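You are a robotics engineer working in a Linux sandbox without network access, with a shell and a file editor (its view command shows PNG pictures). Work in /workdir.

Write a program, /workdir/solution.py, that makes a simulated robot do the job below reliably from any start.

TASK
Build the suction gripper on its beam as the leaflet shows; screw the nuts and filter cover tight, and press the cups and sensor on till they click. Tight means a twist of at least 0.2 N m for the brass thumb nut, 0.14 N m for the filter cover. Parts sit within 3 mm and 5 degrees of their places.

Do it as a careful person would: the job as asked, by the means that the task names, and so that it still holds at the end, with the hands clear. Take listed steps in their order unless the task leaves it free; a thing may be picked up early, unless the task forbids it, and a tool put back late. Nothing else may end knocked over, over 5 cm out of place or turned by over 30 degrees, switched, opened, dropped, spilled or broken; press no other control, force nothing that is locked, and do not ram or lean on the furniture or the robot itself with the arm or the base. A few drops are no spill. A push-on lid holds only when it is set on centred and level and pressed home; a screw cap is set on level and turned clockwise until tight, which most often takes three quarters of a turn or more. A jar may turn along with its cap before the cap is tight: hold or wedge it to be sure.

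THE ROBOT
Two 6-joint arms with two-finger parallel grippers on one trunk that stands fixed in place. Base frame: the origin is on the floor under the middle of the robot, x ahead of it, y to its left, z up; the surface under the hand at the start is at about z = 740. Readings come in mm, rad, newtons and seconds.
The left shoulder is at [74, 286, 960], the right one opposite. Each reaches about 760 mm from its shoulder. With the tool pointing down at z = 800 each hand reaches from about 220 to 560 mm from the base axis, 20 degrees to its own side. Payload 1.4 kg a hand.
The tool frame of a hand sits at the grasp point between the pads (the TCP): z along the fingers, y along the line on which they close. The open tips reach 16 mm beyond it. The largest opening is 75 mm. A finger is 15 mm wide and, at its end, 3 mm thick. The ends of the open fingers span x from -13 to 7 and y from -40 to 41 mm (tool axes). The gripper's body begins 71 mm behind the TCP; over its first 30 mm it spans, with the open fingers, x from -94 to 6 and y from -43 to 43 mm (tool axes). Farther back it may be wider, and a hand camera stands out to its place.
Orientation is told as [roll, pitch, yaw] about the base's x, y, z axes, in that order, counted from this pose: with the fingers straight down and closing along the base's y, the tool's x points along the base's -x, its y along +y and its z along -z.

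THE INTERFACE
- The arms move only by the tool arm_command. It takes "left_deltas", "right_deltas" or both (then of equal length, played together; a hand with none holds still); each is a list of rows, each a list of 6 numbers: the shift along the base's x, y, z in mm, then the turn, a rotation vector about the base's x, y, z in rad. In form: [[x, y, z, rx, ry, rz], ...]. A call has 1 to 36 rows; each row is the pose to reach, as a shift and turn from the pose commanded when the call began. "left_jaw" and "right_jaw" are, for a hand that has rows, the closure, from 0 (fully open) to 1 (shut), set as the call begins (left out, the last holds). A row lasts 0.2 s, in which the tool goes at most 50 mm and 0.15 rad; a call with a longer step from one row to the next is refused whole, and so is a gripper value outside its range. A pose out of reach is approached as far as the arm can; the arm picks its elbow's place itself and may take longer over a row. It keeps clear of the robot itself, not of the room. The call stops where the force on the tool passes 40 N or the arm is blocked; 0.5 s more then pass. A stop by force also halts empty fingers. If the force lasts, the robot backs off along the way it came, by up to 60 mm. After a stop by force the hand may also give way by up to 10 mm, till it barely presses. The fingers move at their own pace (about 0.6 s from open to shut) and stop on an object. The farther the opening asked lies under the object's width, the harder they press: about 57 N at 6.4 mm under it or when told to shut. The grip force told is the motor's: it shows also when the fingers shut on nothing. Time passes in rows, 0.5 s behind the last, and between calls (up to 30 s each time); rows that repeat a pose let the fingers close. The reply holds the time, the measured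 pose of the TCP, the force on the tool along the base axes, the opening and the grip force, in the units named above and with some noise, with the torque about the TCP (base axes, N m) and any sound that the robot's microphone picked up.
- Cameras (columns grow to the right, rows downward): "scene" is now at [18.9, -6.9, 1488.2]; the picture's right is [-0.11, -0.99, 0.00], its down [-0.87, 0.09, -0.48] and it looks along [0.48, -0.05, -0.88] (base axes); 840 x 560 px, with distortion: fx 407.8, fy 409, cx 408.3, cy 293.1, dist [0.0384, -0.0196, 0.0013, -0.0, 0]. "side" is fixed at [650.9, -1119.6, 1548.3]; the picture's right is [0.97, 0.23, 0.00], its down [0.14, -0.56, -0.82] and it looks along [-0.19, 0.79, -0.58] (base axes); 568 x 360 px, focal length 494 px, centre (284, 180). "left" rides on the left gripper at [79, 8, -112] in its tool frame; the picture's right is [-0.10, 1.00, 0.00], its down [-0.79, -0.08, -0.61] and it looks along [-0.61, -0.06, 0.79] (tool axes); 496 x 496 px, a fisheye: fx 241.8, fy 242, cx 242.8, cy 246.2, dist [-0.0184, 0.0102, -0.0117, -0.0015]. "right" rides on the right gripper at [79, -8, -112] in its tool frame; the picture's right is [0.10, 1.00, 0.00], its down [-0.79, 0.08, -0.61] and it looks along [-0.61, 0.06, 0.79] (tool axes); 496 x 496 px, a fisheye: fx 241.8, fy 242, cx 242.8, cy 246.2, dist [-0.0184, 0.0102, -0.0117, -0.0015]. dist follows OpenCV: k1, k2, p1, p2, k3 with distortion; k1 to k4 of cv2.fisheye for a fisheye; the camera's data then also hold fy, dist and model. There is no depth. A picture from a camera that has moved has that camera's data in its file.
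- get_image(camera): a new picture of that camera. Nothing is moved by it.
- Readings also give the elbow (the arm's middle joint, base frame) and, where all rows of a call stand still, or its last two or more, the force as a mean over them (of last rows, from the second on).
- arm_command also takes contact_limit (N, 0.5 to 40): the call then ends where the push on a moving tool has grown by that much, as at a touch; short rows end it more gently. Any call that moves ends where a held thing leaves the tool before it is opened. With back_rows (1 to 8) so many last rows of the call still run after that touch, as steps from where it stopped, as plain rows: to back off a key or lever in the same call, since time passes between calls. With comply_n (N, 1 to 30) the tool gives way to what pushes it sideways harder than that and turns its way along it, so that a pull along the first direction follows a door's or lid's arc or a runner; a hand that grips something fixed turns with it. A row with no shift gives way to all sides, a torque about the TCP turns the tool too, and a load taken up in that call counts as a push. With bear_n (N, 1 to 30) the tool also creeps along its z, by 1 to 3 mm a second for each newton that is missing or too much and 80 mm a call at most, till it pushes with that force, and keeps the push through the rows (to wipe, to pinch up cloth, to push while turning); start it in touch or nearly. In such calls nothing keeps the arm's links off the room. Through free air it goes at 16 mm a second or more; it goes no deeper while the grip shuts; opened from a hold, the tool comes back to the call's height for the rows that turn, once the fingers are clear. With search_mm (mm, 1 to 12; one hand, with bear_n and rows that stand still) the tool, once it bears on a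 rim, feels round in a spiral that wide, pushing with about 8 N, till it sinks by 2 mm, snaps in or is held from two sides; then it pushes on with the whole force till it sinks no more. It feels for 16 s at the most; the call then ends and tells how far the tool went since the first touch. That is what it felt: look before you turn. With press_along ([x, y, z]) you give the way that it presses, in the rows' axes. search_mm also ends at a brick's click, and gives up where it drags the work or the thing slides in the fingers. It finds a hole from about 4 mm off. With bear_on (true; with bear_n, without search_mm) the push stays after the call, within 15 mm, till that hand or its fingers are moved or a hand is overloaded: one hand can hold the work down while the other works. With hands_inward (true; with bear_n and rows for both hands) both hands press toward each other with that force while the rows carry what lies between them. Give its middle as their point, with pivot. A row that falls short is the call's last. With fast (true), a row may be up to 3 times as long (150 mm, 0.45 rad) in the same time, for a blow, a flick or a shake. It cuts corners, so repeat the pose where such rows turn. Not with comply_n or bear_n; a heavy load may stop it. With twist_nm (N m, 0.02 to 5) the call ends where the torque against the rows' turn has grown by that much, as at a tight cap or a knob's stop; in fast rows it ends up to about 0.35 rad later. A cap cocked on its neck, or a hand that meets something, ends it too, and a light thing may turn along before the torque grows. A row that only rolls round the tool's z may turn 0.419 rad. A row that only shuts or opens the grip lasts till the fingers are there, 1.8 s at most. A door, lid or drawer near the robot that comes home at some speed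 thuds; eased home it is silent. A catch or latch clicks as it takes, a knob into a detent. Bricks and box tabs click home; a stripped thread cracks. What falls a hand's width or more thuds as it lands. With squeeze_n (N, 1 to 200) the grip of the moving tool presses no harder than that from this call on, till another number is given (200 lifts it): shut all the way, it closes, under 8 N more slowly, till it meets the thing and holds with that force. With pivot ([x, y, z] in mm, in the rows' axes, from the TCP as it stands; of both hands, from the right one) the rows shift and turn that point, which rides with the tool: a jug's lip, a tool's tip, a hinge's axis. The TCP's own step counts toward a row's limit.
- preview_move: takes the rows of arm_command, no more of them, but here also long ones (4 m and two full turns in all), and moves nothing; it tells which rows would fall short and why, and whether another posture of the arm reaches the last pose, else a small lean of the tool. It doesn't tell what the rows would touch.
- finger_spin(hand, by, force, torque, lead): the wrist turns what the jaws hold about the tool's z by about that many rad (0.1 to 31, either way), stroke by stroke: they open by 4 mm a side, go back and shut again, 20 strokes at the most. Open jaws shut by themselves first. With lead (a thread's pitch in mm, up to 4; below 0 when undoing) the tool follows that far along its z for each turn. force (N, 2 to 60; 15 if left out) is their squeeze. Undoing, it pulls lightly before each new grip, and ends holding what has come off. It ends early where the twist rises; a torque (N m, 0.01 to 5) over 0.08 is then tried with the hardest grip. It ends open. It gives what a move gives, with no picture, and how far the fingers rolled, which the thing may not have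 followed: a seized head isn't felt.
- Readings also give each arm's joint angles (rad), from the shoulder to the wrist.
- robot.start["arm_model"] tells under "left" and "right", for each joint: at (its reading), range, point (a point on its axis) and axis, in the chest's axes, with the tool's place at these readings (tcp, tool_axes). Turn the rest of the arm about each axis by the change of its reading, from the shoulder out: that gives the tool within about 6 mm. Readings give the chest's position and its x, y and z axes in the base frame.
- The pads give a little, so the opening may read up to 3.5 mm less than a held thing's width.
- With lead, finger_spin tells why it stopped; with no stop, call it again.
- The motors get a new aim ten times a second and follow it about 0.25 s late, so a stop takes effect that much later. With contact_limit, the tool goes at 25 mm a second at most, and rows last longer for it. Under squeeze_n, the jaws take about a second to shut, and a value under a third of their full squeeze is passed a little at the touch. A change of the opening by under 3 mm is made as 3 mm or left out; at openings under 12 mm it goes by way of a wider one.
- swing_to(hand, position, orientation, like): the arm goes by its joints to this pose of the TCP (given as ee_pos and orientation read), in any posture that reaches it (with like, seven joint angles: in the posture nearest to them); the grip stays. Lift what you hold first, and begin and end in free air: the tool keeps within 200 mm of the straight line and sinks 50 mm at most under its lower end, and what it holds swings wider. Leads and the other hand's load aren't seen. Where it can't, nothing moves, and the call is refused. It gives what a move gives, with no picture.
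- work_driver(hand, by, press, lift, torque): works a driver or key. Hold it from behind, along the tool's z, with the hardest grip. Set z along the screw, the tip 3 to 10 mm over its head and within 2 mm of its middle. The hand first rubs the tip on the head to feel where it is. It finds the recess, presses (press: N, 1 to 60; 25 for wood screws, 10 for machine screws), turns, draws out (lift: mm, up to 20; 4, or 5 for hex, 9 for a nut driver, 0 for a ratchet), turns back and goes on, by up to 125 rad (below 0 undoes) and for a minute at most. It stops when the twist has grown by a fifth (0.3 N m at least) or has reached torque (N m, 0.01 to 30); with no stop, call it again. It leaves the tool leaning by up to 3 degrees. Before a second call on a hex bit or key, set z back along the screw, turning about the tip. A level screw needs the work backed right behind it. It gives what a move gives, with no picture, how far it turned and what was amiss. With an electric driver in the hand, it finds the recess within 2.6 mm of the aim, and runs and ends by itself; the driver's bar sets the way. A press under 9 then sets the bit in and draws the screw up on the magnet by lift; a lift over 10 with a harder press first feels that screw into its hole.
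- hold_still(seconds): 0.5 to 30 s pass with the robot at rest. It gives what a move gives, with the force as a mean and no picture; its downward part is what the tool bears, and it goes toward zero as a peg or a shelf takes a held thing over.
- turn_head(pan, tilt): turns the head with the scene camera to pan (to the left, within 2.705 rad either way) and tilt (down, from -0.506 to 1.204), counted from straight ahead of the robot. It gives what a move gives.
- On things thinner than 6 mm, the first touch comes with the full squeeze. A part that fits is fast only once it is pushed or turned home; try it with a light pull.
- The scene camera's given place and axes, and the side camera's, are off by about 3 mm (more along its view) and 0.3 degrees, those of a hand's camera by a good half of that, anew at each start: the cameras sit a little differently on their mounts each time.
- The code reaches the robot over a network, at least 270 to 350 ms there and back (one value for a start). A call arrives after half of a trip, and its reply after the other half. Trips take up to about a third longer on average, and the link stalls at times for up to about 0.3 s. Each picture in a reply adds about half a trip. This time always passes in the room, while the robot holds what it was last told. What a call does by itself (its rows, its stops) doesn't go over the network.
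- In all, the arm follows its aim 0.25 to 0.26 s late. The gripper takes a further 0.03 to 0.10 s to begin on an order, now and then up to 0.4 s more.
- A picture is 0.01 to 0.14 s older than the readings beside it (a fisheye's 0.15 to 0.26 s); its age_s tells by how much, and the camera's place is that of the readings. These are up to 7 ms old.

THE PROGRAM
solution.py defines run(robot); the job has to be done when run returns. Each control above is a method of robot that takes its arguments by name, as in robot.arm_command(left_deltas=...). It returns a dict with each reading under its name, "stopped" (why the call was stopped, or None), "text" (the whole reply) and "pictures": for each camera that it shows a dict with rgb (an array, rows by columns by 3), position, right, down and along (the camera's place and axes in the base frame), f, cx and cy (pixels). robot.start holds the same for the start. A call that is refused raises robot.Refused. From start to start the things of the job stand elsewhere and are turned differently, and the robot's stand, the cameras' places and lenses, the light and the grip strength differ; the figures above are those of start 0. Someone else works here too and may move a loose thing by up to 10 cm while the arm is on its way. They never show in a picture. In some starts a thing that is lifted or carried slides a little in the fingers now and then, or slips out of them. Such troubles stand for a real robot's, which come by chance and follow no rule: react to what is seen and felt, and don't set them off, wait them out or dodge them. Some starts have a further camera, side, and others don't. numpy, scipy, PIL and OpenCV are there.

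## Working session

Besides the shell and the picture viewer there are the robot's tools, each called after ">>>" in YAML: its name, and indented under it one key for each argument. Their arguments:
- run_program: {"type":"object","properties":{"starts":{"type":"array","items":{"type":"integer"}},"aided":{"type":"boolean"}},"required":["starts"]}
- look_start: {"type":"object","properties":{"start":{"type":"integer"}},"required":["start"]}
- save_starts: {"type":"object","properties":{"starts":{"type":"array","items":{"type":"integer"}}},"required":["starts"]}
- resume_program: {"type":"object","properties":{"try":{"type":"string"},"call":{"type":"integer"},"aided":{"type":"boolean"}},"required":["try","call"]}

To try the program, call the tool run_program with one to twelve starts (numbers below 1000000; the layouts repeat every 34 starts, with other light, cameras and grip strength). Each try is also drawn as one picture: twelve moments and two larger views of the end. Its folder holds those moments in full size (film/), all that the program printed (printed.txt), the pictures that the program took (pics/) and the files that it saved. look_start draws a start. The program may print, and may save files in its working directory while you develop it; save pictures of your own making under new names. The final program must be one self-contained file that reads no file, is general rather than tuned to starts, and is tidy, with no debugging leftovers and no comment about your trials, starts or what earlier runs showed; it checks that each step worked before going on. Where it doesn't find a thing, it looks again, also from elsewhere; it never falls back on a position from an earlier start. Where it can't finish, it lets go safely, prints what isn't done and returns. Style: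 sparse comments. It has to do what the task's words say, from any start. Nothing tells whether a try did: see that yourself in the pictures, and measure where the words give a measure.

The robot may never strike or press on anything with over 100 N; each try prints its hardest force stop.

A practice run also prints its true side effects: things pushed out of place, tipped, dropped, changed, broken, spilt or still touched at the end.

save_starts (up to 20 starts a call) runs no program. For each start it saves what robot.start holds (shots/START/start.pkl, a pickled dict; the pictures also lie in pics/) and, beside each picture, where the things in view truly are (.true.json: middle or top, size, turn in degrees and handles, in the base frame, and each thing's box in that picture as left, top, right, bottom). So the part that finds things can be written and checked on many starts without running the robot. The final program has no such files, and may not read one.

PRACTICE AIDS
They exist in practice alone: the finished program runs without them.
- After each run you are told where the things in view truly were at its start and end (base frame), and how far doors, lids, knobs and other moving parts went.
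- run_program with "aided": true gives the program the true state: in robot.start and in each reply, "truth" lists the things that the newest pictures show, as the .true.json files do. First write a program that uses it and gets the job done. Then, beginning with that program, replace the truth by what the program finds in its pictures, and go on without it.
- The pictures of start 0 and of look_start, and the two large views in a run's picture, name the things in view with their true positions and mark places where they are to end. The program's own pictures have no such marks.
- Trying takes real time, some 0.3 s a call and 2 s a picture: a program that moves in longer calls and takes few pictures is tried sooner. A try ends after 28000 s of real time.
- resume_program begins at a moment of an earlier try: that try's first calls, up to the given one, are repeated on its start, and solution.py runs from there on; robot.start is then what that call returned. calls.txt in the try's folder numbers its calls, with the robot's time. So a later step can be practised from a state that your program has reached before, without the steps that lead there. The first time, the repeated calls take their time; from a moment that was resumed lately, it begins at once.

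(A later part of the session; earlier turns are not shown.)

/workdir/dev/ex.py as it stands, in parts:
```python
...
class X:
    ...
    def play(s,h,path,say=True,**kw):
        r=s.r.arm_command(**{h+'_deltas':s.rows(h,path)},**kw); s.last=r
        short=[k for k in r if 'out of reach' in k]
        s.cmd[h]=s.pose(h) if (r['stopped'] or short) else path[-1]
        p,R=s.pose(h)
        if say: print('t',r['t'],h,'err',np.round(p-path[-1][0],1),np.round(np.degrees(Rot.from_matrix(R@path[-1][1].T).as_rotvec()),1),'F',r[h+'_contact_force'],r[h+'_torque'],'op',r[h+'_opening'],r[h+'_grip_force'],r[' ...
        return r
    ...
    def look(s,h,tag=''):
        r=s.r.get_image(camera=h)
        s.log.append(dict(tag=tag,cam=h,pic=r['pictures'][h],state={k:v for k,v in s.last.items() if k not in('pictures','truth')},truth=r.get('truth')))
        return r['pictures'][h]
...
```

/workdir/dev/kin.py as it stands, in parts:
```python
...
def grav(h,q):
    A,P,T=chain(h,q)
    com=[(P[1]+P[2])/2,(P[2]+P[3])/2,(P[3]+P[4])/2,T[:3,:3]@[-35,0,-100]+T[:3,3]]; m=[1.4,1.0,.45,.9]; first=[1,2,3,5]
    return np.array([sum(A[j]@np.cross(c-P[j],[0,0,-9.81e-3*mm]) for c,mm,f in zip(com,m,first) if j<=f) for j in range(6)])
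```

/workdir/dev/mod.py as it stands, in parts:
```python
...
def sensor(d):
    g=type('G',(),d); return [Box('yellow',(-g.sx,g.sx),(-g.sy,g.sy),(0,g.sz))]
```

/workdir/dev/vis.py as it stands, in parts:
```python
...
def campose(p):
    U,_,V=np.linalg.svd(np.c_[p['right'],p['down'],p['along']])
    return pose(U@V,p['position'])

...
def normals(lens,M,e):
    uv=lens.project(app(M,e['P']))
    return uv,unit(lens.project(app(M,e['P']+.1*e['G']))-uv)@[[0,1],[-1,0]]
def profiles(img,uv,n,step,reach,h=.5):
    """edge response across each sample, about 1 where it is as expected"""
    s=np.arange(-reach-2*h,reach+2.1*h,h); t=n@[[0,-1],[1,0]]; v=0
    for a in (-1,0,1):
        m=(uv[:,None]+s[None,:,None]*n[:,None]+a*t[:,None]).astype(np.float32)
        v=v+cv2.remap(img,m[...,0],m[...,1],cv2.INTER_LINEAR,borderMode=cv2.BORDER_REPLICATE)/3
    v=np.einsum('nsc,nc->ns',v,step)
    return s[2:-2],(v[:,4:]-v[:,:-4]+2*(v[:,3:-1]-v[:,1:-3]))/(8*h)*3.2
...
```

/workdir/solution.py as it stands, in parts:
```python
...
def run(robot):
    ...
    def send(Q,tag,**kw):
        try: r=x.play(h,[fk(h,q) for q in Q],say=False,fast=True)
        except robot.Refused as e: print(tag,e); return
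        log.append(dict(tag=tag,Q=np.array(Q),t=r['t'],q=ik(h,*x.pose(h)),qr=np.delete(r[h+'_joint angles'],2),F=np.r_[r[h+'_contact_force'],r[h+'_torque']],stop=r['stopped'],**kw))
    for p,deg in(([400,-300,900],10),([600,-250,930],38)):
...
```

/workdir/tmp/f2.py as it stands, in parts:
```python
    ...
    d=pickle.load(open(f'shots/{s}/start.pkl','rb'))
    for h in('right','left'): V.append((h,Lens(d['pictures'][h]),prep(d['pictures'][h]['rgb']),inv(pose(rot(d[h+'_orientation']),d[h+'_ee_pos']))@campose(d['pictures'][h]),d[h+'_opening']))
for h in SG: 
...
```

```bash
mkdir -p /workdir/src; cd /workdir; cat > src/00_geom.py <<'E'
"""Assembles the suction gripper: cross arms, thumb nuts, cups, filter, cover and sensor.

Lengths are in mm, angles in rad, poses are 4x4 matrices in the base frame.
"""
import os

os.environ.setdefault("OMP_NUM_THREADS", "1")
os.environ.setdefault("OPENBLAS_NUM_THREADS", "1")

import itertools

import cv2
import numpy as np
from scipy.spatial.transform import Rotation

TABLE = 740.0
UP = np.array([0.0, 0.0, 1.0])
norm = np.linalg.norm
rad = np.radians


class Trouble(Exception):
    """A step did not work and may be tried again."""


# ---------------------------------------------------------------- geometry

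def unit(v):
    v = np.asarray(v, float)
    return v / (norm(v, axis=-1, keepdims=True) + 1e-12)


def wrap(angle, period=2 * np.pi):
    return (angle + period / 2) % period - period / 2


def rx(a):
    c, s = np.cos(a), np.sin(a)
    return np.array([[1, 0, 0], [0, c, -s], [0, s, c]])


def ry(a):
    c, s = np.cos(a), np.sin(a)
    return np.array([[c, 0, s], [0, 1, 0], [-s, 0, c]])


def rz(a):
    c, s = np.cos(a), np.sin(a)
    return np.array([[c, -s, 0], [s, c, 0], [0, 0, 1]])


def expm(w):
    return cv2.Rodrigues(np.asarray(w, float))[0]


def logm(R):
    return Rotation.from_matrix(R).as_rotvec()


def pose(R=None, p=(0, 0, 0)):
    T = np.eye(4)
    T[:3, 3] = p
    if R is not None:
        T[:3, :3] = R
    return T


def inv(T):
    return pose(T[:3, :3].T, -T[:3, :3].T @ T[:3, 3])


def apply(T, X):
    return np.asarray(X, float) @ T[:3, :3].T + T[:3, 3]


def shifted(T, d):
    return pose(T[:3, :3], T[:3, 3] + d)


def raised(T, dz):
    return shifted(T, UP * dz)


def twist(x, centre):
    """Shift by x[:3] and turn by x[3:] about the centre."""
    R = expm(x[3:6])
    return pose(R, centre + x[:3] - R @ centre)


def turned(T, angle, centre):
    return twist(np.r_[0, 0, 0, 0, 0, angle], centre) @ T


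def gap(A, B):
    """The shift and turn that take pose A to pose B."""
    return np.r_[B[:3, 3] - A[:3, 3], logm(B[:3, :3] @ A[:3, :3].T)]


def yaw_of(T):
    return np.arctan2(-T[0, 1], T[1, 1])


def tilt_of(T):
    return np.arccos(np.clip(T[2, 2], -1, 1))


# ---------------------------------------------------------------- kinematics

SIDE = {"left": -1.0, "right": 1.0}
DOWN = np.diag([-1.0, 1.0, -1.0])
UPPER, FORE, BEND = 264.0, np.hypot(245, 60), np.arctan2(60, 245)
Q_MIN = np.array([-2.583, -1.536, BEND + 0.06, -1.536, 0.035, -2.059])
Q_MAX = np.array([3.019, 2.059, 3.054, 1.536, 3.107, 2.059])


def shoulder(hand):
    return np.array([60, -300 * SIDE[hand], 960.0])


def tool_pose(p, heading, lean):
    """Fingers closing level, leaning forward from straight down toward the heading."""
    return pose(rz(heading) @ ry(-lean) @ DOWN, p)


def chain(hand, q):
    """Joint axes, a point on each, and the tool's pose."""
    s = SIDE[hand]
    R1 = rz(s * q[0])
    R2 = R1 @ ry(q[1])
    R3 = R2 @ ry(q[2] - np.pi / 2)
    R4 = R3 @ ry(q[3] - np.pi / 2)
    R5 = R4 @ rx(-s * (q[4] - np.pi / 2))
    R6 = R5 @ rz(-s * q[5])
    points = np.cumsum([shoulder(hand), 20 * R1[:, 0], UPPER * R2[:, 2], R3 @ [245, 0, 60], -74 * R4[:, 2], 0 * UP], 0)
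    axes = np.array([s * UP, R1[:, 1], R1[:, 1], R1[:, 1], -s * R4[:, 0], -s * R5[:, 2]])
    return axes, points, pose(R6 @ DOWN, points[5] + R6 @ [-44, 0, -166.3])


def forward(hand, q):
    return chain(hand, q)[2]


def inverse(hand, T):
    """Joint angles for a tool pose; the elbow is straight where the pose is too far."""
    s = SIDE[hand]
    wrist = apply(T, [-44, 0, -166.3]) - shoulder(hand)
    swing = np.arctan2(wrist[1], wrist[0])
    M = rz(-swing) @ T[:3, :3] @ DOWN
    pitch = np.arctan2(M[0, 2], M[2, 2])
    u, v = np.hypot(wrist[0], wrist[1]) - 20 + 74 * np.sin(pitch), wrist[2] + 74 * np.cos(pitch)
    d = np.hypot(u, v)
    q2 = np.arctan2(u, v) - np.arccos(np.clip((UPPER**2 + d * d - FORE**2) / (2 * UPPER * d), -1, 1))
    q3 = np.pi + BEND - np.arccos(np.clip((UPPER**2 + FORE**2 - d * d) / (2 * UPPER * FORE), -1, 1))
    q5 = np.pi / 2 + s * np.arcsin(np.clip(M[1, 2], -1, 1))
    return np.array([s * swing, q2, q3, pitch - q2 - q3 + np.pi, q5, -s * np.arctan2(M[1, 0], M[1, 1])])


def jacobian(hand, q, point=None):
    axes, points, T = chain(hand, q)
    return np.vstack([np.cross(axes, (T[:3, 3] if point is None else point) - points).T, axes.T])


def gravity(hand, q):
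    """Rough torque of the arm's weight on each joint, N m."""
    axes, p, T = chain(hand, q)
    links = [(1, 1.4, (p[1] + p[2]) / 2), (2, 1.0, (p[2] + p[3]) / 2), (3, 0.45, (p[3] + p[4]) / 2),
             (5, 0.9, apply(T, [-35, 0, -100]))]
    torque = np.zeros(6)
    for last, mass, centre in links:
        lever = centre - p[:last + 1]
        torque[:last + 1] += 9.81e-3 * mass * (axes[:last + 1, 1] * lever[:, 0] - axes[:last + 1, 0] * lever[:, 1])
    return torque
E
cat > src/10_vision.py <<'E'


# ---------------------------------------------------------------- solids

COLOUR = dict(table=(180, 172, 140), alu=(160, 165, 170), jig=(75, 85, 92), steel=(150, 152, 152),
              black=(35, 35, 37), brass=(150, 120, 50), blue=(45, 90, 155), red=(160, 50, 42),
              yellow=(190, 155, 45), cover=(72, 76, 82), white=(205, 205, 200), plate=(135, 143, 148))


class Box:
    def __init__(self, paint, x, y, z):
        self.paint = paint
        self.lo, self.hi = np.sort(np.array([x, y, z], float), 1).T
        self.centre = (self.lo + self.hi) / 2
        self.radius = norm(self.hi - self.centre)
        points, tangents = [], []
        for a in range(3):
            b, c = (a + 1) % 3, (a + 2) % 3
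            n = max(round((self.hi[a] - self.lo[a]) / 2.5), 1)
            for u, v in itertools.product((self.lo[b], self.hi[b]), (self.lo[c], self.hi[c])):
                X = np.zeros((n, 3))
                X[:, a], X[:, b], X[:, c] = self.lo[a] + (np.arange(n) + 0.5) / n * (self.hi[a] - self.lo[a]), u, v
                points.append(X)
                tangents.append(np.tile(np.eye(3)[a], (n, 1)))
        self.outline = np.vstack(points), np.vstack(tangents)

    def edges(self, eye):
        return self.outline

    def hit(self, eye, D):
        D = np.where(abs(D) < 1e-9, 1e-9, D)
        a, b = (self.lo - eye) / D, (self.hi - eye) / D
        near = np.minimum(a, b)
        t, face = near.max(1), near.argmax(1)
        ok = (t < np.maximum(a, b).min(1)) & (t > 0)
        return np.where(ok, t, np.inf), -np.sign(D) * (face[:, None] == np.arange(3))

    def distance(self, X):
        d = np.maximum(self.lo - X, X - self.hi)
        return norm(np.maximum(d, 0), axis=1) + np.minimum(d.max(1), 0)


class Cone:
    """A truncated cone or cylinder along z."""

    def __init__(self, paint, xy, z0, z1, r0, r1=None):
        self.paint = paint
        self.base, self.h = np.array([*xy, z0], float), z1 - z0
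        self.r0, self.r1 = r0, r0 if r1 is None else r1
        self.slope = (self.r1 - r0) / self.h
        self.centre = self.base + UP * self.h / 2
        self.radius = np.hypot(self.h / 2, max(r0, self.r1))

    def edges(self, eye):
        points, tangents = [], []
        for z, r in ((0, self.r0), (self.h, self.r1)):
            a = np.linspace(0, 2 * np.pi, int(max(4 * r, 8)), endpoint=False)
            points.append(np.c_[r * np.cos(a), r * np.sin(a), 0 * a + z])
            tangents.append(np.c_[-np.sin(a), np.cos(a), 0 * a])
        o = eye - self.base
        spread = np.arccos(np.clip((self.r0 + self.slope * o[2]) / (np.hypot(o[0], o[1]) + 1e-9), -1, 1))
        n = int(max(self.h / 1.3, 1))
        z = (np.arange(n) + 0.5) * self.h / n
        r = self.r0 + self.slope * z
        for a in np.arctan2(o[1], o[0]) + np.array([-spread, spread]):
            points.append(np.c_[r * np.cos(a), r * np.sin(a), z])
            tangents.append(np.tile(unit([self.slope * np.cos(a), self.slope * np.sin(a), 1]), (n, 1)))
        return np.vstack(points) + self.base, np.vstack(tangents)

    def hit(self, eye, D):
        o = eye - self.base
        r = self.r0 + self.slope * o[2]
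        a = D[:, 0]**2 + D[:, 1]**2 - (self.slope * D[:, 2])**2
        a = np.where(abs(a) < 1e-9, 1e-9, a)
        b = D[:, 0] * o[0] + D[:, 1] * o[1] - r * self.slope * D[:, 2]
        disc = b * b - a * (o[0]**2 + o[1]**2 - r * r)
        t = (-b - np.sqrt(np.maximum(disc, 0))) / a
        P = o + t[:, None] * D
        t = np.where((disc > 0) & (t > 0) & (P[:, 2] >= 0) & (P[:, 2] <= self.h), t, np.inf)
        N = unit(np.c_[P[:, :2], -self.slope * np.hypot(P[:, 0], P[:, 1])])
        if not 0 <= o[2] <= self.h:
            z, r, sign = (self.h, self.r1, 1) if o[2] > self.h else (0, self.r0, -1)
            s = (z - o[2]) / np.where(abs(D[:, 2]) < 1e-9, 1e-9, D[:, 2])
            cap = (s > 0) & (np.hypot(o[0] + s * D[:, 0], o[1] + s * D[:, 1]) < r)
            t = np.where(cap, s, t)
            N[cap] = sign * UP
        return t, N

    def distance(self, X):
        X = X - self.base
        side = np.hypot(X[:, 0], X[:, 1]) - self.r0 - self.slope * np.clip(X[:, 2], 0, self.h)
        end = np.maximum(-X[:, 2], X[:, 2] - self.h)
        return np.hypot(np.maximum(side, 0), np.maximum(end, 0)) + np.minimum(np.maximum(side, end), 0)


class Shape:
    def __init__(self, solids):
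        self.solids = solids
        self.centre = np.mean([s.centre for s in solids], 0)
        self.radius = max(norm(s.centre - self.centre) + s.radius for s in solids)

    def edges(self, eye):
        points, tangents = zip(*(s.edges(eye) for s in self.solids))
        return np.vstack(points), np.vstack(tangents)

    def distance(self, X):
        return np.min([s.distance(X) for s in self.solids], 0)


class Body:
    """A shape at a pose."""

    def __init__(self, shape, T):
        self.shape, self.T = shape, T

    @property
    def p(self):
        return self.T[:3, 3]

    def moved(self, D):
        return Body(self.shape, D @ self.T)


def rays_near(solid, eye, D):
    v = solid.centre - eye
    spare = v @ v - solid.radius**2
    return np.flatnonzero(D @ v > np.sqrt(spare) - 1e-6) if spare > 0 else np.arange(len(D))


def cast(bodies, eye, D):
    """Depth and expected colour along rays, and the index of the body met (-1: table, -2: bare steel)."""
    depth = np.where(D[:, 2] < -1e-3, (TABLE - eye[2]) / np.minimum(D[:, 2], -1e-3), 1e5)
    colour = np.tile(np.array(COLOUR["table"], float), (len(D), 1))
    who = np.full(len(D), -1)
    for i, body in enumerate(bodies):
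        R = body.T[:3, :3]
        o, local = (eye - body.p) @ R, D @ R
        near = rays_near(body.shape, o, local)
        local = local[near]
        for solid in body.shape.solids if len(near) else ():
            k = rays_near(solid, o, local)
            if len(k):
                t, N = solid.hit(o, local[k])
                front = t < depth[near[k]]
                k = near[k[front]]
                depth[k], who[k] = t[front], -2 if solid.paint == "steel" else i
                colour[k] = np.outer(0.68 + 0.32 * (N[front] @ R[2]), COLOUR[solid.paint])
    return depth, colour, who


# ---------------------------------------------------------------- pictures

class Lens:
    def __init__(self, picture):
        self.f = np.array([picture["f"], picture.get("fy", picture["f"])])
        self.c = np.array([picture["cx"], picture["cy"]])
        self.dist = np.r_[picture.get("dist", []), np.zeros(5)][:5]
        self.fisheye = picture.get("model") == "fisheye"
        self.size = np.array(picture["rgb"].shape[1::-1])

    def project(self, X):
        x, y, z, d = X[..., 0], X[..., 1], X[..., 2], self.dist
        if self.fisheye:
            r = np.hypot(x, y) + 1e-9
            t = np.minimum(np.arctan2(r, z), 1.3)
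            t2 = t * t
            k = t * (1 + t2 * (d[0] + t2 * (d[1] + t2 * (d[2] + t2 * d[3])))) / r
            u, v = x * k, y * k
        else:
            u, v = x / np.maximum(z, 1e-3), y / np.maximum(z, 1e-3)
            r2 = np.minimum(u * u + v * v, 2.0)
            k = 1 + r2 * (d[0] + r2 * (d[1] + r2 * d[4]))
            u, v = (u * k + 2 * d[2] * u * v + d[3] * (r2 + 2 * u * u),
                    v * k + d[2] * (r2 + 2 * v * v) + 2 * d[3] * u * v)
        return np.stack([u, v], -1) * self.f + self.c

    def rays(self, uv):
        uv = np.asarray(uv, float)
        a = (uv - self.c) / self.f
        for _ in range(5):
            t = norm(a, axis=-1, keepdims=True) + 1e-9
            D = np.concatenate([a * np.sin(t) / t, np.cos(t)] if self.fisheye else [a, 0 * t + 1], -1)
            a = a + (uv - self.project(D)) / self.f
        return unit(D)

    def across(self, M, points, tangents):
        """Image points of edge samples under the pose M, and their image normals."""
        uv = self.project(apply(M, points))
        return uv, unit(self.project(apply(M, points + 0.1 * tangents)) - uv) @ [[0, 1], [-1, 0]]


def balanced(rgb):
    """The picture scaled so that the table top has its usual colour."""
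    image = rgb.astype(np.float32)
    r, g, b = cv2.split(cv2.blur(image, (5, 5)))
    top = (r > 1.08 * b) & (r < 1.9 * b) & (g > 0.8 * r) & (g < 1.08 * r) & (g > 45)
    if top.sum() > 500:
        top &= g >= np.percentile(g[top], 40)
        image *= (np.array(COLOUR["table"]) / np.median(image[top], 0)).astype(np.float32)
    return image


def sample(image, uv):
    uv = uv.astype(np.float32)
    return cv2.remap(image, uv[..., 0], uv[..., 1], cv2.INTER_LINEAR, borderMode=cv2.BORDER_REPLICATE)


def subdued(c):
    return c - 0.55 * c.mean(-1, keepdims=True)


def gauge(a, b):
    """Colour weights under which the step from a to b reads 1; blind to shade beside a strong colour."""
    sat_a, sat_b = (np.ptp(c, axis=1) / c.max(1) for c in (a, b))
    pale, step = unit(np.where((sat_a > sat_b)[:, None], b, a)), b - a
    hue = step - pale * (step * pale).sum(1, keepdims=True)
    strong = (np.maximum(sat_a, sat_b) > 0.5) & (norm(hue, axis=1) > 8)
    d = unit(np.where(strong[:, None], hue + 0.08 * step, subdued(subdued(step))))
    return d / np.maximum((d * step).sum(1, keepdims=True), 1)


def match(image, uv, normals, gauges, reach):
    """Offset of the likeliest edge along each normal, and its quality."""
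    s = np.arange(-reach - 1, reach + 1.05, 0.5)
    line = uv[:, None] + s[None, :, None] * normals[:, None]
    along = (normals @ [[0, -1], [1, 0]])[:, None]
    v = np.einsum("nsc,nc->ns", sum(sample(image, line + k * along) for k in (-1, 0, 1)) / 3, gauges)
    s, slope = s[2:-2], 0.8 * (v[:, 4:] - v[:, :-4] + 2 * (v[:, 3:-1] - v[:, 1:-3]))
    quality = np.minimum(slope, 1.0) - 0.25 * np.clip(slope - 2, 0, 2)
    peak = np.zeros(slope.shape, bool)
    peak[:, 1:-1] = (slope[:, 1:-1] >= slope[:, :-2]) & (slope[:, 1:-1] > slope[:, 2:]) & (quality[:, 1:-1] > 0.15)
    merit = peak * np.sqrt(np.maximum(quality, 0)) * np.exp(-0.5 * (s / (0.7 * reach))**2)
    i, j = np.arange(len(uv)), np.clip(merit.argmax(1), 1, len(s) - 2)
    left, mid, right = slope[i, j - 1], slope[i, j], slope[i, j + 1]
    offset = s[j] + 0.5 * np.clip(0.5 * (left - right) / np.minimum(left - 2 * mid + right, -1e-6), -0.5, 0.5)
    return offset, np.where(merit[i, j] > 0, np.clip(quality[i, j] * 1.5, 0, 1), 0)


class Fit:
    """Result of an edge fit: the twist x about a centre, as a pose D, and the picture's information on it."""

    def __init__(self, x, centre, info=None, score=0.0, count=0.0):
        self.x, self.D, self.score, self.count = x, twist(x, centre), score, count
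        self.info = np.zeros((6, 6)) if info is None else info


class View:
    def __init__(self, picture, camera=None):
        self.lens, self.image = Lens(picture), balanced(picture["rgb"])
        U, _, V = np.linalg.svd(np.c_[picture["right"], picture["down"], picture["along"]])
        self.told = pose(U @ V, picture["position"])
        self.C = self.told if camera is None else camera
        free = np.zeros(self.image.shape[:2], np.uint8)
        free[4:-4, 4:-4] = 1
        if self.lens.fisheye:
            free &= cv2.circle(0 * free, tuple(int(n) for n in self.lens.size // 2), int(self.lens.size[0] / 2), 1, -1)
        self.free = free

    @property
    def eye(self):
        return self.C[:3, 3]

    def project(self, X):
        return self.lens.project(apply(inv(self.C), X))

    def rays(self, uv):
        return self.lens.rays(uv) @ self.C[:3, :3].T

    def on_level(self, uv, z):
        D = self.rays(uv)
        return self.eye + D * (z - self.eye[2]) / np.minimum(D[..., 2:], -1e-3)

    def shows(self, X):
        ij = np.clip(np.round(self.project(X)).astype(int), 0, self.lens.size - 1)
        return (self.free[ij[..., 1], ij[..., 0]] > 0) & ((X - self.eye) @ self.C[:3, 2] > 0)

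    def hide(self, corners, margin=2):
        """Leaves out what lies behind the convex hull of these points."""
        t = np.linspace(0, 1, 5)[:, None, None, None]
        uv = self.project((corners[:, None] * t + corners[None] * (1 - t)).reshape(-1, 3))
        hull = cv2.convexHull(np.round(np.clip(uv, -5000, 5000)).astype(np.int32))
        cv2.fillConvexPoly(self.free, hull, 0)
        cv2.polylines(self.free, [hull], True, 0, 2 * margin)

    def outline(self, body, scene):
        """Visible edge samples of a body: points, tangents, colour gauges and weights."""
        P, G = body.shape.edges(apply(inv(body.T), self.eye))
        P, G = apply(body.T, P), G @ body.T[:3, :3].T
        seen = self.shows(P)
        P, G = P[seen], G[seen]
        uv, far = self.project(P), norm(P - self.eye, axis=1)
        along = (self.project(P + 0.1 * G) - uv) * 10
        n, span = unit(along) @ [[0, 1], [-1, 0]], norm(along, axis=1)
        D = np.vstack([unit(P - self.eye)] + [self.rays(uv + k * n) for k in (-0.3, 0.3, -2.2, 2.2)])
        depth, colour, who = cast(scene, self.eye, D)
        depth, colour, shiny = depth.reshape(5, -1), colour.reshape(5, -1, 3), who.reshape(5, -1) == -2
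        g = gauge(colour[1], colour[2])
        clutter = np.maximum(abs(((colour[3] - colour[1]) * g).sum(1)), abs(((colour[4] - colour[2]) * g).sum(1)))
        ok = ((depth[0] > far - 0.3) & (norm(subdued(colour[2] - colour[1]), axis=1) > 14) & (clutter < 0.7)
              & ~shiny[1] & ~shiny[2] & (span * far / self.lens.f[0] > 0.25))
        return P[ok], G[ok], g[ok], np.minimum(span[ok] * 1.2, 1.0)

    def fit(self, bodies, others, spread, reaches=(4, 3, 2, 2), centre=None, start=None):
        """Moves the bodies as one till their edges lie on the picture's; spread is the prior on that twist."""
        centre = bodies[0].p if centre is None else centre
        spread = np.asarray(spread, float)
        prior = np.diag(spread**-2.0) if spread.ndim == 1 else np.linalg.inv(spread)
        x = np.zeros(6) if start is None else np.array(start, float)
        W, drawn = inv(self.C), None
        for reach in reaches:
            D = twist(x, centre)
            if drawn is None or abs(self.lens.project(apply(W @ D, P)) - drawn).max() > 2.5:
                now = [b.moved(D) for b in bodies]
                P, G, gauges, weight = map(np.concatenate, zip(*(self.outline(b, now + others) for b in now)))
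                if len(P) < 8:
                    return Fit(x, centre)
                drawn = self.project(P)
                P, G = apply(inv(D), P), G @ D[:3, :3]
            uv, n = self.lens.across(W @ D, P, G)
            offset, quality = match(self.image, uv, n, gauges, reach)
            steps = np.diag([1e-2] * 3 + [1e-4] * 3)
            J = np.stack([((self.lens.project(apply(W @ twist(x + e, centre), P)) - uv) * n).sum(1) / e.sum()
                          for e in steps], 1)
            scale, dx = max(0.3 * reach, 0.5), np.zeros(6)
            for _ in range(4):
                w = quality * weight / (1 + ((offset - J @ dx) / scale)**2)**2 / (1.6 * max(1, scale))**2
                info = (J.T * w) @ J
                dx = np.linalg.solve(info + prior, (J.T * w) @ offset - prior @ x)
            x = x + dx
        agree = quality * np.exp(-0.5 * ((offset - J @ dx) / 0.7)**2)
        return Fit(x, centre, info, float(weight @ agree / weight.sum()), float(weight.sum()))
E
cat > src/20_models.py <<'E'


# ---------------------------------------------------------------- the things

BEAM_TOP = 42.5
STUDS = (-138.0, -46.0, 46.0, 138.0)
STUD_TOP = 67.0
FILTER_Y, SENSOR_Y = -198.0, 198.0
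NIPPLE_Y, NIPPLE_TOP = 56.0, 46.8


def lathe(paint, profile, xy=(0, 0)):
    return [Cone(paint, xy, z0, z1, r0, r1) for (z0, r0), (z1, r1) in zip(profile, profile[1:]) if z1 > z0]


def beam_shape():
    solids = [Box("alu", (-15, 15), (-220, 220), (12.5, BEAM_TOP)), Box("jig", (-26, 26), (-236, 236), (0, 4.5))]
    for s in (-1, 1):
        solids.append(Box("jig", (-20, 20), (s * 221, s * 232), (4.5, 22.5)))
        solids += [Box("jig", (u * 15.3, u * 25.3), (s * 80.4, s * 104.4), (4.5, 27)) for u in (-1, 1)]
        solids.append(Cone("steel", (0, SENSOR_Y + 10 * s), BEAM_TOP, 52, 2.5))
    solids += [Cone("steel", (0, y), BEAM_TOP, STUD_TOP, 3) for y in STUDS]
    solids += lathe("black", [(BEAM_TOP, 14.3), (46.5, 14.3), (46.5, 11), (53, 11)], (0, FILTER_Y))
    return Shape(solids + lathe("brass", [(53, 3.3), (66.5, 3.3), (68, 2)], (0, FILTER_Y)))


def cross_arm_shape():
    solids = [Box("blue", (-11, 11), (-70, 70), (8, 20))]
    for s in (-1, 1):
        xy = (0, s * NIPPLE_Y)
        solids += [Box("blue", (-11, 11), (s * 16, s * 21), (0, 8)), Cone("brass", xy, 20, 24, 7),
                   Cone("steel", xy, 24, 37.5, 5.5)]
        solids += lathe("brass", [(37.5, 2.9), (NIPPLE_TOP - 1.5, 2.9), (NIPPLE_TOP, 1.6)], xy)
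    return Shape(solids)


BEAM = beam_shape()
SHAPES = {
    "cross arm": cross_arm_shape(),
    "nut": Shape(lathe("brass", [(0, 7), (4, 7), (4, 12.5), (13.5, 12.5)])),
    "cup": Shape(lathe("red", [(0, 7), (8, 7), (11.5, 10.3), (15.5, 7.5), (22.5, 11)])),
    "filter": Shape(lathe("white", [(0, 7.9), (22, 7.9)])),
    "cover": Shape(lathe("cover", [(0, 15), (12, 15), (12, 14), (36, 14)])),
    "sensor": Shape([Box("yellow", (-10, 10), (-17, 17), (0, 36))]),
}
E
cat > src/30_arm.py <<'E'


# ---------------------------------------------------------------- an arm

FLEX = np.array([0, 1.2, -2.0, 10.0, 0, 0]) * 1e-3          # rad per N m, between reading and link
BACKLASH = np.array([3.3, 1.7, 0.3, 1.4, 3.3, 2.5]) * 1e-3
STIFFNESS = np.array([80.0, 80.0, 80.0, 10.0, 10.0, 10.0])  # N m per rad
PULSE_GAIN = np.array([0.6, 0.7, 0.6, 0.45, 0.45, 0.5])
PULSE_NOISE = np.array([1.5, 3.0, 4.0, 2.0, 1.5, 2.0]) * 1e-3

# Outline of the open right gripper as its camera sees it: segments in tool axes.
GRIPPER_OUTLINE = np.array([
    [11.4, 56.2, -57.3, 10.1, 42.6, -20.8], [9.7, 41.3, -15.8, 7.9, 38.7, 8.7], [-4.4, 36.5, 13.6, -43.9, 36.3, -43.2],
    [4.7, 37.4, 14.7, -1.1, 37.5, 15.3], [-21.2, 51.8, -69.5, 15.2, 52.4, -69.0], [9.7, -44.0, -20.6, 12.0, -55.9, -55.2],
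    [7.6, -39.5, 8.6, 9.3, -42.7, -15.9], [-35.1, -36.9, -32.9, -1.3, -35.8, 9.4], [11.9, -56.1, -58.0, 12.9, -55.4, -73.3],
    [2.2, 18.7, -72.2, 1.2, -0.8, -71.8], [9.3, -6.3, -66.0, 9.3, -24.2, -66.0], [-4.6, -2.0, -67.4, -4.6, -1.7, -60.4],
]).reshape(-1, 2, 3)

# A finger from its inner face outward: (z, x from, x to, thickness).
FINGER = np.array([(16, -3, 7, 2), (8, -8, 8, 3), (-20, -28, 10, 6.5), (-48, -47, 11.5, 15), (-58, -75, 12, 19),
                   (-72, -94, 13, 19)], float)


def corners(x, y, z):
    return np.array(list(itertools.product(x, y, z)), float)


def gripper_hulls(opening):
    """Convex pieces of the gripper, in tool axes."""
    hulls = [corners((13, -94), (-46, 46), (-65, -100)), corners((-10, -75), (-32, 32), (-100, -200))]
    for s in (-1, 1):
        rings = [corners((x0, x1), s * (opening / 2 + np.array([0, thick])), [z]) for z, x0, x1, thick in FINGER]
        hulls += [np.vstack(pair) for pair in zip(rings, rings[1:])]
    return hulls


def nominal_mount(side):
    along = unit([-0.6117, 0.0594 * side, 0.7888])
    right = np.array([0.0976 * side, 0.9952, 0])
    right = unit(right - along * (along @ right))
    return pose(np.c_[right, np.cross(along, right), along], [78.5, -7.8 * side, -112.3])


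def blend(A, B, t):
    """Pose between A and B; a tool that closes level keeps doing so."""
    turn = wrap(yaw_of(B) - yaw_of(A))
    rest = logm((rz(turn) @ A[:3, :3]).T @ B[:3, :3])
    return pose(rz(turn * t) @ A[:3, :3] @ expm(rest * t), A[:3, 3] * (1 - t) + B[:3, 3] * t)


class Arm:
    """Moves one arm by its true pose, working against the friction of each joint."""

    def __init__(self, robot, name):
        self.robot, self.name = robot, name
        self.offset, self.play = np.zeros(6), np.zeros(6)
        self.lens_seat = self.mount = nominal_mount(SIDE[name])
        self.lead_trim, self.pulse_trim = np.zeros((2, 6)), np.zeros((2, 6))
        self.travel = np.zeros(6)
        self.q = self.joints(robot.start)
        self.take(robot.start)
        self.aim = forward(name, self.q)

    def joints(self, reply):
        return np.delete(reply[self.name + "_joint angles"], 2)

    def take(self, reply):
        q = self.joints(reply)
        self.play = np.clip(self.play + (q - self.q) / BACKLASH, -1, 1)
        self.travel += abs(q - self.q)
        self.q, self.reply = q, reply
        self.opening = reply[self.name + "_opening"]
        self.force = np.array(reply[self.name + "_contact_force"])

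    @property
    def link_angles(self):
        return self.q + self.offset + FLEX * gravity(self.name, self.q) - BACKLASH * self.play

    @property
    def tool(self):
        return forward(self.name, self.link_angles)

    def reading_for(self, T):
        q = inverse(self.name, T)
        return q - self.offset - FLEX * gravity(self.name, q)

    def slack(self, T):
        """How far the nearest joint is from its limit at this pose."""
        q = inverse(self.name, T)
        straight = q[2] - Q_MIN[2]
        q = q - self.offset
        return min((q - Q_MIN).min(), (Q_MAX - q).min(), straight)

    def friction(self, q):
        """Half width of each joint's dead band, and the command offset at its middle."""
        load = gravity(self.name, q)
        band = np.array([6.5, 10, 5, 22, 18, 14]) + np.array([0, 2.3, 2.7, 8, 8, 8]) * abs(load)
        return band * 1e-3, -np.array([0, 0.5, 0.8, 4, 4, 4]) * load * 1e-3

    def send(self, commands, opening=None, **options):
        """Plays joint commands, one a row."""
        poses = []
        for q in commands:
            T, before = forward(self.name, np.clip(q, Q_MIN + 0.005, Q_MAX - 0.005)), poses[-1] if poses else self.aim
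            step = gap(before, T)
            n = int(max(norm(step[:3]) / 49, norm(step[3:]) / 0.145) / (3 if options.get("fast") else 1)) + 1
            poses += [twist(step * (k + 1) / n, before[:3, 3]) @ before for k in range(n)]
        if opening is not None:
            options[self.name + "_jaw"] = float(np.clip(1 - opening / 75, 0, 1))
        for i in range(0, len(poses), 36):
            rows = [gap(self.aim, T).tolist() for T in poses[i:i + 36]]
            reply = self.robot.arm_command(**{self.name + "_deltas": rows}, **options)
            self.take(reply)
            if reply["stopped"] or any("out of reach" in key for key in reply):
                self.aim = forward(self.name, self.q)
                break
            self.aim = poses[i:i + 36][-1]
        return reply

    def rest_command(self):
        return self.q + self.friction(self.q)[1]

    def commands_for(self, poses):
        """Commands that lead each joint by its friction, the readings they should give and the ways they end in."""
        commands, way, last = [], np.zeros(6), self.q - BACKLASH * self.play
        for T in poses:
            q = self.reading_for(T)
            way = np.clip(way + (q - last) / 0.002, -1, 1)
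            band, sag = self.friction(q)
            lead = band + np.where(way > 0, *self.lead_trim)
            commands.append(q + sag + way * (lead + BACKLASH))
            last = q
        return commands, last + way * BACKLASH, way

    def route(self, targets, speed):
        """Poses a row apart through the targets, easing in and out."""
        poses = [self.tool] + list(targets)
        steps = [gap(a, b) for a, b in zip(poses, poses[1:])]
        knots = np.cumsum([0] + [max(norm(s[:3]), 330 * norm(s[3:]), 1e-3) for s in steps])
        n = int(knots[-1] / (0.2 * speed) * 1.3) + 2
        t = np.arange(1, n + 1) / n
        places = np.interp((t - 0.3 * np.sin(2 * np.pi * t) / (2 * np.pi)) * knots[-1], knots, np.arange(len(knots)))
        spans = np.minimum(places.astype(int), len(steps) - 1)
        return [blend(poses[k], poses[k + 1], u - k) for k, u in zip(spans, places)]

    def glide(self, *targets, speed=200, opening=None, free=True):
        before = self.q
        commands, goal, way = self.commands_for(self.route(targets, speed))
        reply = self.send(commands + commands[-1:] * 2 + [goal + self.friction(goal)[1]], opening)
        if reply["stopped"]:
            raise Trouble(f"the {self.name} arm was stopped: {reply['stopped']}")
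        if free:
            learn = 0.4 * np.clip((goal - self.q) * way, -0.008, 0.008) * (abs(goal - before) > 0.015)
            self.lead_trim = np.clip(self.lead_trim + learn * np.array([way > 0, way < 0]), -0.012, 0.02)

    def nudge(self, step):
        """Moves joints by a few mrad with one short pulse of the command."""
        way, before = np.sign(step), self.q
        step = step + BACKLASH * (way - self.play) * abs(way)
        band, sag = self.friction(before)
        kick = way * (1.55 * band + np.where(way > 0, *self.pulse_trim)) + step / PULSE_GAIN
        rest = before + sag
        self.send([rest, rest + kick, rest], fast=True)
        learn = 0.6 * np.clip((step - self.q + before) * way, -0.006, 0.006) / PULSE_GAIN
        self.pulse_trim = np.clip(self.pulse_trim + learn * np.array([way > 0, way < 0]), -0.02, 0.03)

    def settle(self, target, tolerance=(1.0, 1.0, 1.0, 0.02), point=(0, 0, 0), tries=6):
        """Brings a point of the tool within the tolerance (x, y, z, turn) of where the target pose has it."""
        weight = 1 / np.r_[tolerance[:3], [tolerance[3]] * 3]
        here = pose(None, point)
        for attempt in range(tries + 1):
            error = gap(self.tool @ here, target @ here) * weight
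            if abs(error).max() < 1 or attempt == tries:
                return abs(error).max()
            J = jacobian(self.name, self.link_angles, apply(self.tool, point)) * weight[:, None]
            plans = []
            for use in map(np.array, itertools.product((0, 1), repeat=6)):
                step = np.linalg.solve((J * use).T @ (J * use) + np.eye(6) * 0.03**-2, (J * use).T @ error)
                noise = (PULSE_NOISE + 0.15 * abs(step)) * use
                plans.append((norm(error - J @ step)**2 + norm(J * noise)**2 + 1e3 * (not use.any()), step * use))
            step = min(plans, key=lambda plan: plan[0])[1]
            if abs(step).max() > 0.025:
                self.glide(target, speed=60)
            else:
                self.nudge(step)

    def grip(self, opening, rows=3, **options):
        self.send([self.rest_command()] * rows, opening, **options)

    def picture(self):
        view = View(self.robot.get_image(camera=self.name)["pictures"][self.name], self.tool @ self.mount)
        for hull in gripper_hulls(self.opening):
            view.hide(apply(self.tool, hull))
        return view

    def seat_camera(self, view):
        """Finds how the camera sits on its mount from the outline of the open fingers."""
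        side, t = SIDE[self.name], np.linspace(0, 1, 10)[:, None]
        ends = GRIPPER_OUTLINE * [1, side, 1]
        P = (ends[:, :1] * (1 - t) + ends[:, 1:] * t).reshape(-1, 3)
        G = np.repeat(unit(ends[:, 1] - ends[:, 0]), 10, 0) * side
        sigma, x = np.array([2.0] * 3 + [0.003] * 3), np.zeros(6)

        def seat(x):
            return nominal_mount(side) @ pose(expm(x[3:]), x[:3])

        for reach in (10, 7, 4, 3, 2, 2):
            uv, n = view.lens.across(inv(seat(x)), P, G)
            offset, quality = match(view.image, uv, n, np.full((len(P), 3), 1 / 240), reach)
            J = np.stack([((view.lens.project(apply(inv(seat(x + e)), P)) - uv) * n).sum(1) / e.sum()
                          for e in np.diag(sigma * 1e-3)], 1)
            dx = np.zeros(6)
            for _ in range(4):
                w = quality / (1 + ((offset - J @ dx) / max(0.3 * reach, 0.5))**2)**2
                dx = np.linalg.solve((J.T * w) @ J + np.diag(sigma**-2), (J.T * w) @ offset - x / sigma**2)
            x = x + dx
        return np.mean((quality > 0) & (abs(offset - J @ dx) < 0.7)), seat(x)


class Rig:
    """Kalman filter on the beam's place and on each arm's joint offsets, local drift and camera turn."""

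    DRIFT = np.array([1.5, 2.0, 2.0, 3.0, 2.5, 2.5]) * 1e-3

    def __init__(self, arms, beam):
        self.arms, self.first, self.beam = arms, beam.T, beam
        one = np.r_[rad([1.6, 1.0, 1.0, 2.8, 1.6, 3.4]), self.DRIFT, [0.003] * 3]
        self.x, self.P = np.zeros(33), np.diag(np.r_[6, 6, 0.007, one, one]**2)
        self.random = np.random.default_rng(0)

    def index(self, arm):
        return 3 + 15 * self.arms.index(arm)

    def publish(self):
        self.beam.T = twist(np.r_[self.x[:2], 0, 0, 0, self.x[2]], self.first[:3, 3]) @ self.first
        for arm in self.arms:
            x = self.x[self.index(arm):]
            arm.offset, arm.mount = x[:6] + x[6:12], arm.lens_seat @ pose(expm(x[12:15]))

    def age(self, arm):
        """The local drift fades as the arm moves on."""
        k = np.arange(6) + self.index(arm) + 6
        keep = np.ones(33)
        keep[k] = np.exp(-arm.travel.sum() / 1.5 - 0.15 * np.minimum(arm.travel / 0.005, 1))
        self.x, self.P = self.x * keep, self.P * np.outer(keep, keep)
        self.P[k, k] += self.DRIFT**2 * (1 - keep[k]**2)
        arm.travel = np.zeros(6)
        self.publish()

    def doubt(self, arm, view):
        """How the state moves the beam in the arm's picture, and the spread of that twist about the camera."""
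        G, k = np.zeros((6, 33)), self.index(arm)
        G[:2, :2], G[:3, 2], G[5, 2] = np.eye(2), np.cross(UP, view.eye - self.beam.p), 1
        G[:, k:k + 6] = G[:, k + 6:k + 12] = -jacobian(arm.name, arm.link_angles, view.eye)
        G[3:, k + 12:k + 15] = -view.C[:3, :3]
        return G, G @ self.P @ G.T + np.diag([0.3] * 3 + [0.0007] * 3)**2

    def shift(self, arm, view, G, S, fit):
        self.x = self.x + self.P @ G.T @ np.linalg.solve(S, fit.x)
        self.publish()
        view.C = arm.tool @ arm.mount

    def observe(self, arm, view, others):
        """Fits the beam in a hand picture and learns from it. Returns the fit's score."""
        G, S = self.doubt(arm, view)
        if np.sqrt(np.diag(S)[3:].max()) > 0.012:
            best = None
            for k in range(40):
                start = self.random.multivariate_normal(np.zeros(6), S) * (k > 0)
                fit = view.fit([self.beam], others, S, (16, 12, 8, 6, 4, 3, 2, 2), view.eye, start)
                best = fit if best is None or fit.score * fit.count > best.score * best.count else best
                if best.score > (0.75 if k < 8 else 0.62):
                    break
            if best.score < 0.5 or best.count < 150:
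                return 0.0
            self.shift(arm, view, G, S, best)
            G, S = self.doubt(arm, view)
        fit = view.fit([self.beam], others, S, (6, 4, 3, 2, 2), view.eye)
        if fit.score < 0.45 or fit.count < 80:
            return 0.0
        self.shift(arm, view, G, S, fit)
        W = np.linalg.inv(S)
        self.P = self.P - self.P @ G.T @ (W - W @ np.linalg.solve(fit.info + W, W)) @ G @ self.P
        self.P = (self.P + self.P.T) / 2
        return fit.score


def find_beam(view):
    """Searches a picture from a fixed camera for the beam. Returns the score and the body."""
    P, G, gauges, weight = view.outline(*(lambda b: (b, [b]))(Body(BEAM, pose(None, (540, 0, TABLE)))))
    keep = np.random.default_rng(0).random(len(P)) < weight * 500 / max(weight.sum(), 1)
    P, G, gauges = P[keep] - (540, 0, TABLE), G[keep], gauges[keep]
    if len(P) < 50:
        return 0.0, None
    image, ys, guesses = cv2.GaussianBlur(view.image, (0, 0), 1.0), np.arange(-120, 121, 6), []
    for yaw, x in itertools.product(rad([-4, -2, 0, 2, 4]), range(380, 720, 3)):
        n = view.lens.across(inv(view.C) @ pose(rz(yaw), (x, 0, TABLE)), P, G)[1]
        uv = view.project(P @ rz(yaw).T + np.c_[0 * ys + x, ys, 0 * ys + TABLE][:, None])
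        merit = np.clip(((sample(image, uv + 2 * n) - sample(image, uv - 2 * n)) * gauges).sum(2), -0.3, 0.7).mean(1)
        guesses.append((merit.max(), x, ys[merit.argmax()], yaw))
    found = []
    for _, x, y, yaw in sorted(guesses)[-4:]:
        beam = Body(BEAM, pose(rz(yaw), (x, y, TABLE)))
        fit = view.fit([beam], [], [10, 10, 3, 0.004, 0.004, 0.02], (4, 3, 2, 2, 2))
        T = fit.D @ beam.T
        found.append((fit.score, Body(BEAM, pose(rz(yaw_of(T)), (T[0, 3], T[1, 3], TABLE)))))
    return max(found, key=lambda f: f[0])
E
cat > build.py <<'E'
"""build.py            -> dev/lib.py only
   build.py exp FILE   -> solution.py that runs an experiment (dev only)
   build.py dev        -> solution.py with the logging hook
   build.py final      -> self-contained solution.py"""
import glob,sys
src=''.join(open(f).read() for f in sorted(glob.glob('/workdir/src/*.py')))
open('/workdir/dev/lib.py','w').write(src)
mode=sys.argv[1] if len(sys.argv)>1 else None
hook=open('/workdir/dev/hook.py').read()
if mode=='final': open('/workdir/solution.py','w').write(src)
if mode=='dev': open('/workdir/solution.py','w').write(src+hook+open('/workdir/dev/devrun.py').read())
if mode=='exp': open('/workdir/solution.py','w').write(src+hook+open(sys.argv[2]).read())
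E
cat > dev/hook.py <<'E'

# ======== development hook
import pickle,sys,time
np.set_printoptions(precision=2,suppress=True,linewidth=200)
LOG=open('log.txt','a',buffering=1) if os.path.basename(os.getcwd())[:3].isdigit() else sys.stdout
class Tap:
    def __init__(s,robot,n=0):
        s.r=robot;s.start=robot.start;s.Refused=robot.Refused;s.n=n;s.t=0;s.truth=robot.start.get('truth');s.f=open('calls.pkl','wb')
        pickle.dump(('start',{},dict(robot.start)),s.f)
    def __getattr__(s,name):
        if name.startswith('__'): raise AttributeError(name)
        def call(**kw):
            r=getattr(s.r,name)(**kw);s.n+=1;s.t=r.get('t',s.t);s.truth=r.get('truth',s.truth)
            pickle.dump((name,kw,dict(r)),s.f);s.f.flush()
            extra=[f'{k}={v}' for k,v in r.items() if v is not None and not k.startswith(('left_','right_','chest','head')) and 'joints allow' not in k and k not in('t','text','pictures','truth')]
            if extra and name!='get_image': note('   !',*extra)
            return r
        return call
    def __reduce__(s): return (int,())
TAP=[None]
def note(*a):
    t=TAP[0];print(f'{t.n:4d} {t.t:6.1f}' if t else '',*[np.round(x,2) if isinstance(x,(float,np.ndarray)) else x for x in a],file=LOG)
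def overlay(view,bodies,others=(),k=2):
    im=cv2.resize((255*np.clip(view.image[:,:,::-1]/255.,0,1)**.9).astype(np.uint8),None,fx=k,fy=k,interpolation=cv2.INTER_CUBIC)
    for b in bodies:
        P,G,g,w=view.outline(b,list(bodies)+list(others))
        if not len(P): continue
        uv,n=view.lens.across(inv(view.C),P,G);d,q=match(view.image,uv,n,g,2.5)
        for u,a,c in zip(uv,d,q): cv2.circle(im,tuple(np.round(k*(u+.5)-.5).astype(int)),1 if k>2 else 0,(0,255,0) if c>0 and abs(a)<.7 else (0,255,255) if c>0 else (0,0,255),-1)
    return im[::-1,::-1].copy() if view.lens.fisheye else im
def snap(tag,view,bodies=(),others=()):
    os.makedirs('v',exist_ok=True);im=view.image;view.image=np.clip(im,0,400).astype(np.float16)
    pickle.dump((view,[b.T for b in bodies],[b.shape for b in bodies],[Body(b.shape,b.T) for b in others]),open(f'v/{TAP[0].n:04d}_{tag.replace(" ","_")}.pkl','wb'));view.image=im
def deg(x): return np.r_[x[:3],np.degrees(x[3:])]
E
mkdir -p exp; cat > exp/e1.py <<'E'
def run(robot):
    robot=TAP[0]=Tap(robot)
    arms=[Arm(robot,h) for h in SIDE];L,R=arms
    sc,beam=find_beam(View(robot.start['pictures']['scene']));note('beam',sc,beam.p)
    for a in arms:
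        s,a.lens_seat=a.seat_camera(View(robot.start['pictures'][a.name]));note('seat',s,gap(nominal_mount(SIDE[a.name]),a.lens_seat)[:3])
    rig=Rig(arms,beam);rig.publish()
    def look(a,tag='cal'):
        rig.age(a);v=a.picture();C=v.C;t=time.process_time();s=rig.observe(a,v,[]);note(tag,a.name,s,deg(gap(C@inv(a.mount),v.C@inv(a.mount))),'off',np.degrees(a.offset),beam.p[:2],time.process_time()-t);snap(tag,v,[beam]);return v
    L.glide(tool_pose((270,330,980),0,0.1))
    bx,by=beam.p[:2]
    for a,g in((R,-1),(L,1)):
        for p,hd,ln in(((bx-120,g*200,960),0,10),((bx-40,by+g*170,880),-g*.9,25),((bx-30,by+g*170,880),g*.6,25),((bx,by+g*60,880),-g*.5,38),((bx-170,by+g*60,880),0,10)):
            T=tool_pose(p,hd,rad(ln));a.glide(T);note('glide err',deg(gap(T,a.tool)),a.slack(T));look(a)
        rng=np.random.default_rng(1)
        for k in range(14):
            p=np.array([bx+rng.uniform(-100,60),by+g*rng.uniform(40,200),850]);hd=np.arctan2(*(p-shoulder(a.name))[1::-1])
            T=next(T for T in(tool_pose(p,hd,rad(l)) for l in range(15,60,2)) if a.slack(T)>.25)
            a.glide(raised(T,30));e0=gap(raised(T,30),a.tool);a.glide(T,speed=60);e1=gap(T,a.tool);n=robot.n
            e=a.settle(T,(.4,.4,.8,.02),tries=10);note('far',e0[:3],'down',e1[:3],'settle',robot.n-n,deg(gap(T,a.tool)))
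            if k%2: look(a,'chk')
        note(a.lead_trim*1e3,a.pulse_trim*1e3)
        a.glide(tool_pose((270,g*330,980),0,0.1))
E
python3 build.py exp exp/e1.py; python3 -c "
import sys;sys.path.insert(0,'dev');from lib import *;import kin
q=np.array([.3,.5,1.7,.9,1.3,.4])
for h in SIDE: print(abs(forward(h,q)-kin.chain(h,q)[2]).max(),abs(inverse(h,forward(h,q))-q).max(),abs(gravity(h,q)-kin.grav(h,q)).max(),abs(jacobian(h,q)-kin.jac(h,q)).max())"
```

```text
0.0 9.992007221626409e-16 2.7755575615628914e-17 0.0
0.0 9.992007221626409e-16 2.7755575615628914e-17 0.0
```

>>> run_program:
  starts: [0]
  aided: true

```text
start 0: the program crashed; ended at 7 s after 3 calls; force stops 0; side effects: none; picture: runs/010_start0/film.png
truly, at the start (base frame, mm): blue cross arm middle [405.0, -115.0, 763.0], turned 9.0 degrees; blue cross arm middle [310.0, 76.0, 763.0], turned -177.0 degrees; blue cross arm middle [464.0, 390.0, 763.0], turned -78.0 degrees; blue cross arm middle [340.0, 307.0, 763.0], turned 0.0 degrees; white filter element middle [619.0, -170.0, 751.0], turned -147.0 degrees; brass thumb nut middle [623.0, 378.0, 747.0], turned 13.0 degrees; red suction cup middle [541.0, -432.0, 751.0], turned -36.0 degrees; red suction cup middle [660.0, -262.0, 751.0], turned 101.0 degrees; brass thumb nut middle [556.0, 32.0, 747.0], turned 22.0 degrees; red suction cup middle [293.0, -297.0, 751.0], turned 53.0 degrees; red suction cup middle [359.0, 77.0, 751.0], turned 28.0 degrees; brass thumb nut middle [296.0, 233.0, 747.0], turned 169.0 degrees; red suction cup middle [572.0, -247.0, 751.0], turned 80.0 degrees; red suction cup middle [246.0, -141.0, 751.0], turned -121.0 degrees; brass thumb nut middle [644.0, 333.0, 747.0], turned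 169.0 degrees; red suction cup middle [402.0, 167.0, 751.0], turned 134.0 degrees
truly, at the end (base frame, mm): blue cross arm middle [405.0, -115.0, 763.0], turned 9.0 degrees; blue cross arm middle [310.0, 76.0, 763.0], turned -177.0 degrees; blue cross arm middle [464.0, 390.0, 763.0], turned -78.0 degrees; blue cross arm middle [340.0, 307.0, 763.0], turned 0.0 degrees; white filter element middle [619.0, -170.0, 751.0], turned -147.0 degrees; brass thumb nut middle [623.0, 378.0, 747.0], turned 13.0 degrees; red suction cup middle [541.0, -432.0, 751.0], turned -36.0 degrees; red suction cup middle [660.0, -262.0, 751.0], turned 101.0 degrees; brass thumb nut middle [556.0, 32.0, 747.0], turned 22.0 degrees; red suction cup middle [293.0, -297.0, 751.0], turned 53.0 degrees; red suction cup middle [359.0, 77.0, 751.0], turned 28.0 degrees; brass thumb nut middle [296.0, 233.0, 747.0], turned 169.0 degrees; red suction cup middle [572.0, -247.0, 751.0], turned 80.0 degrees; red suction cup middle [246.0, -141.0, 751.0], turned -121.0 degrees; brass thumb nut middle [644.0, 333.0, 747.0], turned 169.0 degrees; red suction cup middle [402.0, 167.0, 751.0], turned 134.0 degrees
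Traceback (most recent call last):
  File "solution.py", line 903, in run
    T=tool_pose(p,hd,rad(ln));a.glide(T);note('glide err',deg(gap(T,a.tool)),a.slack(T));look(a)
                                                                                         ~~~~^^^
  File "solution.py", line 898, in look
    rig.age(a);v=a.picture();C=v.C;t=time.process_time();s=rig.observe(a,v,[]);note(tag,a.name,s,deg(gap(C@inv(a.mount),v.C@inv(a.mount))),'off',np.degrees(a.offset),beam.p[:2],time.process_time()-t);snap(tag,v,[beam]);return v
                                                                                                                                                                                                        ~~~~^^^^^^^^^^^^^^
  File "solution.py", line 888, in snap
    pickle.dump((view,[b.T for b in bodies],[b.shape for b in bodies],[Body(b.shape,b.T) for b in others]),open(f'v/{TAP[0].n:04d}_{tag.replace(" ","_")}.pkl','wb'));view.image=im
    ~~~~~~~~~~~^^^^^^^^^^^^^^^^^^^^^^^^^^^^^^^^^^^^^^^^^^^^^^^^^^^^^^^^^^^^^^^^^^^^^^^^^^^^^^^^^^^^^^^^^^^^^^^^^^^^^^^^^^^^^^^^^^^^^^^^^^^^^^^^^^^^^^^^^^^^^^^^^^^^^^
_pickle.PicklingError: Can't pickle <class '<run_path>.View'>: import of module '<run_path>' failed
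```

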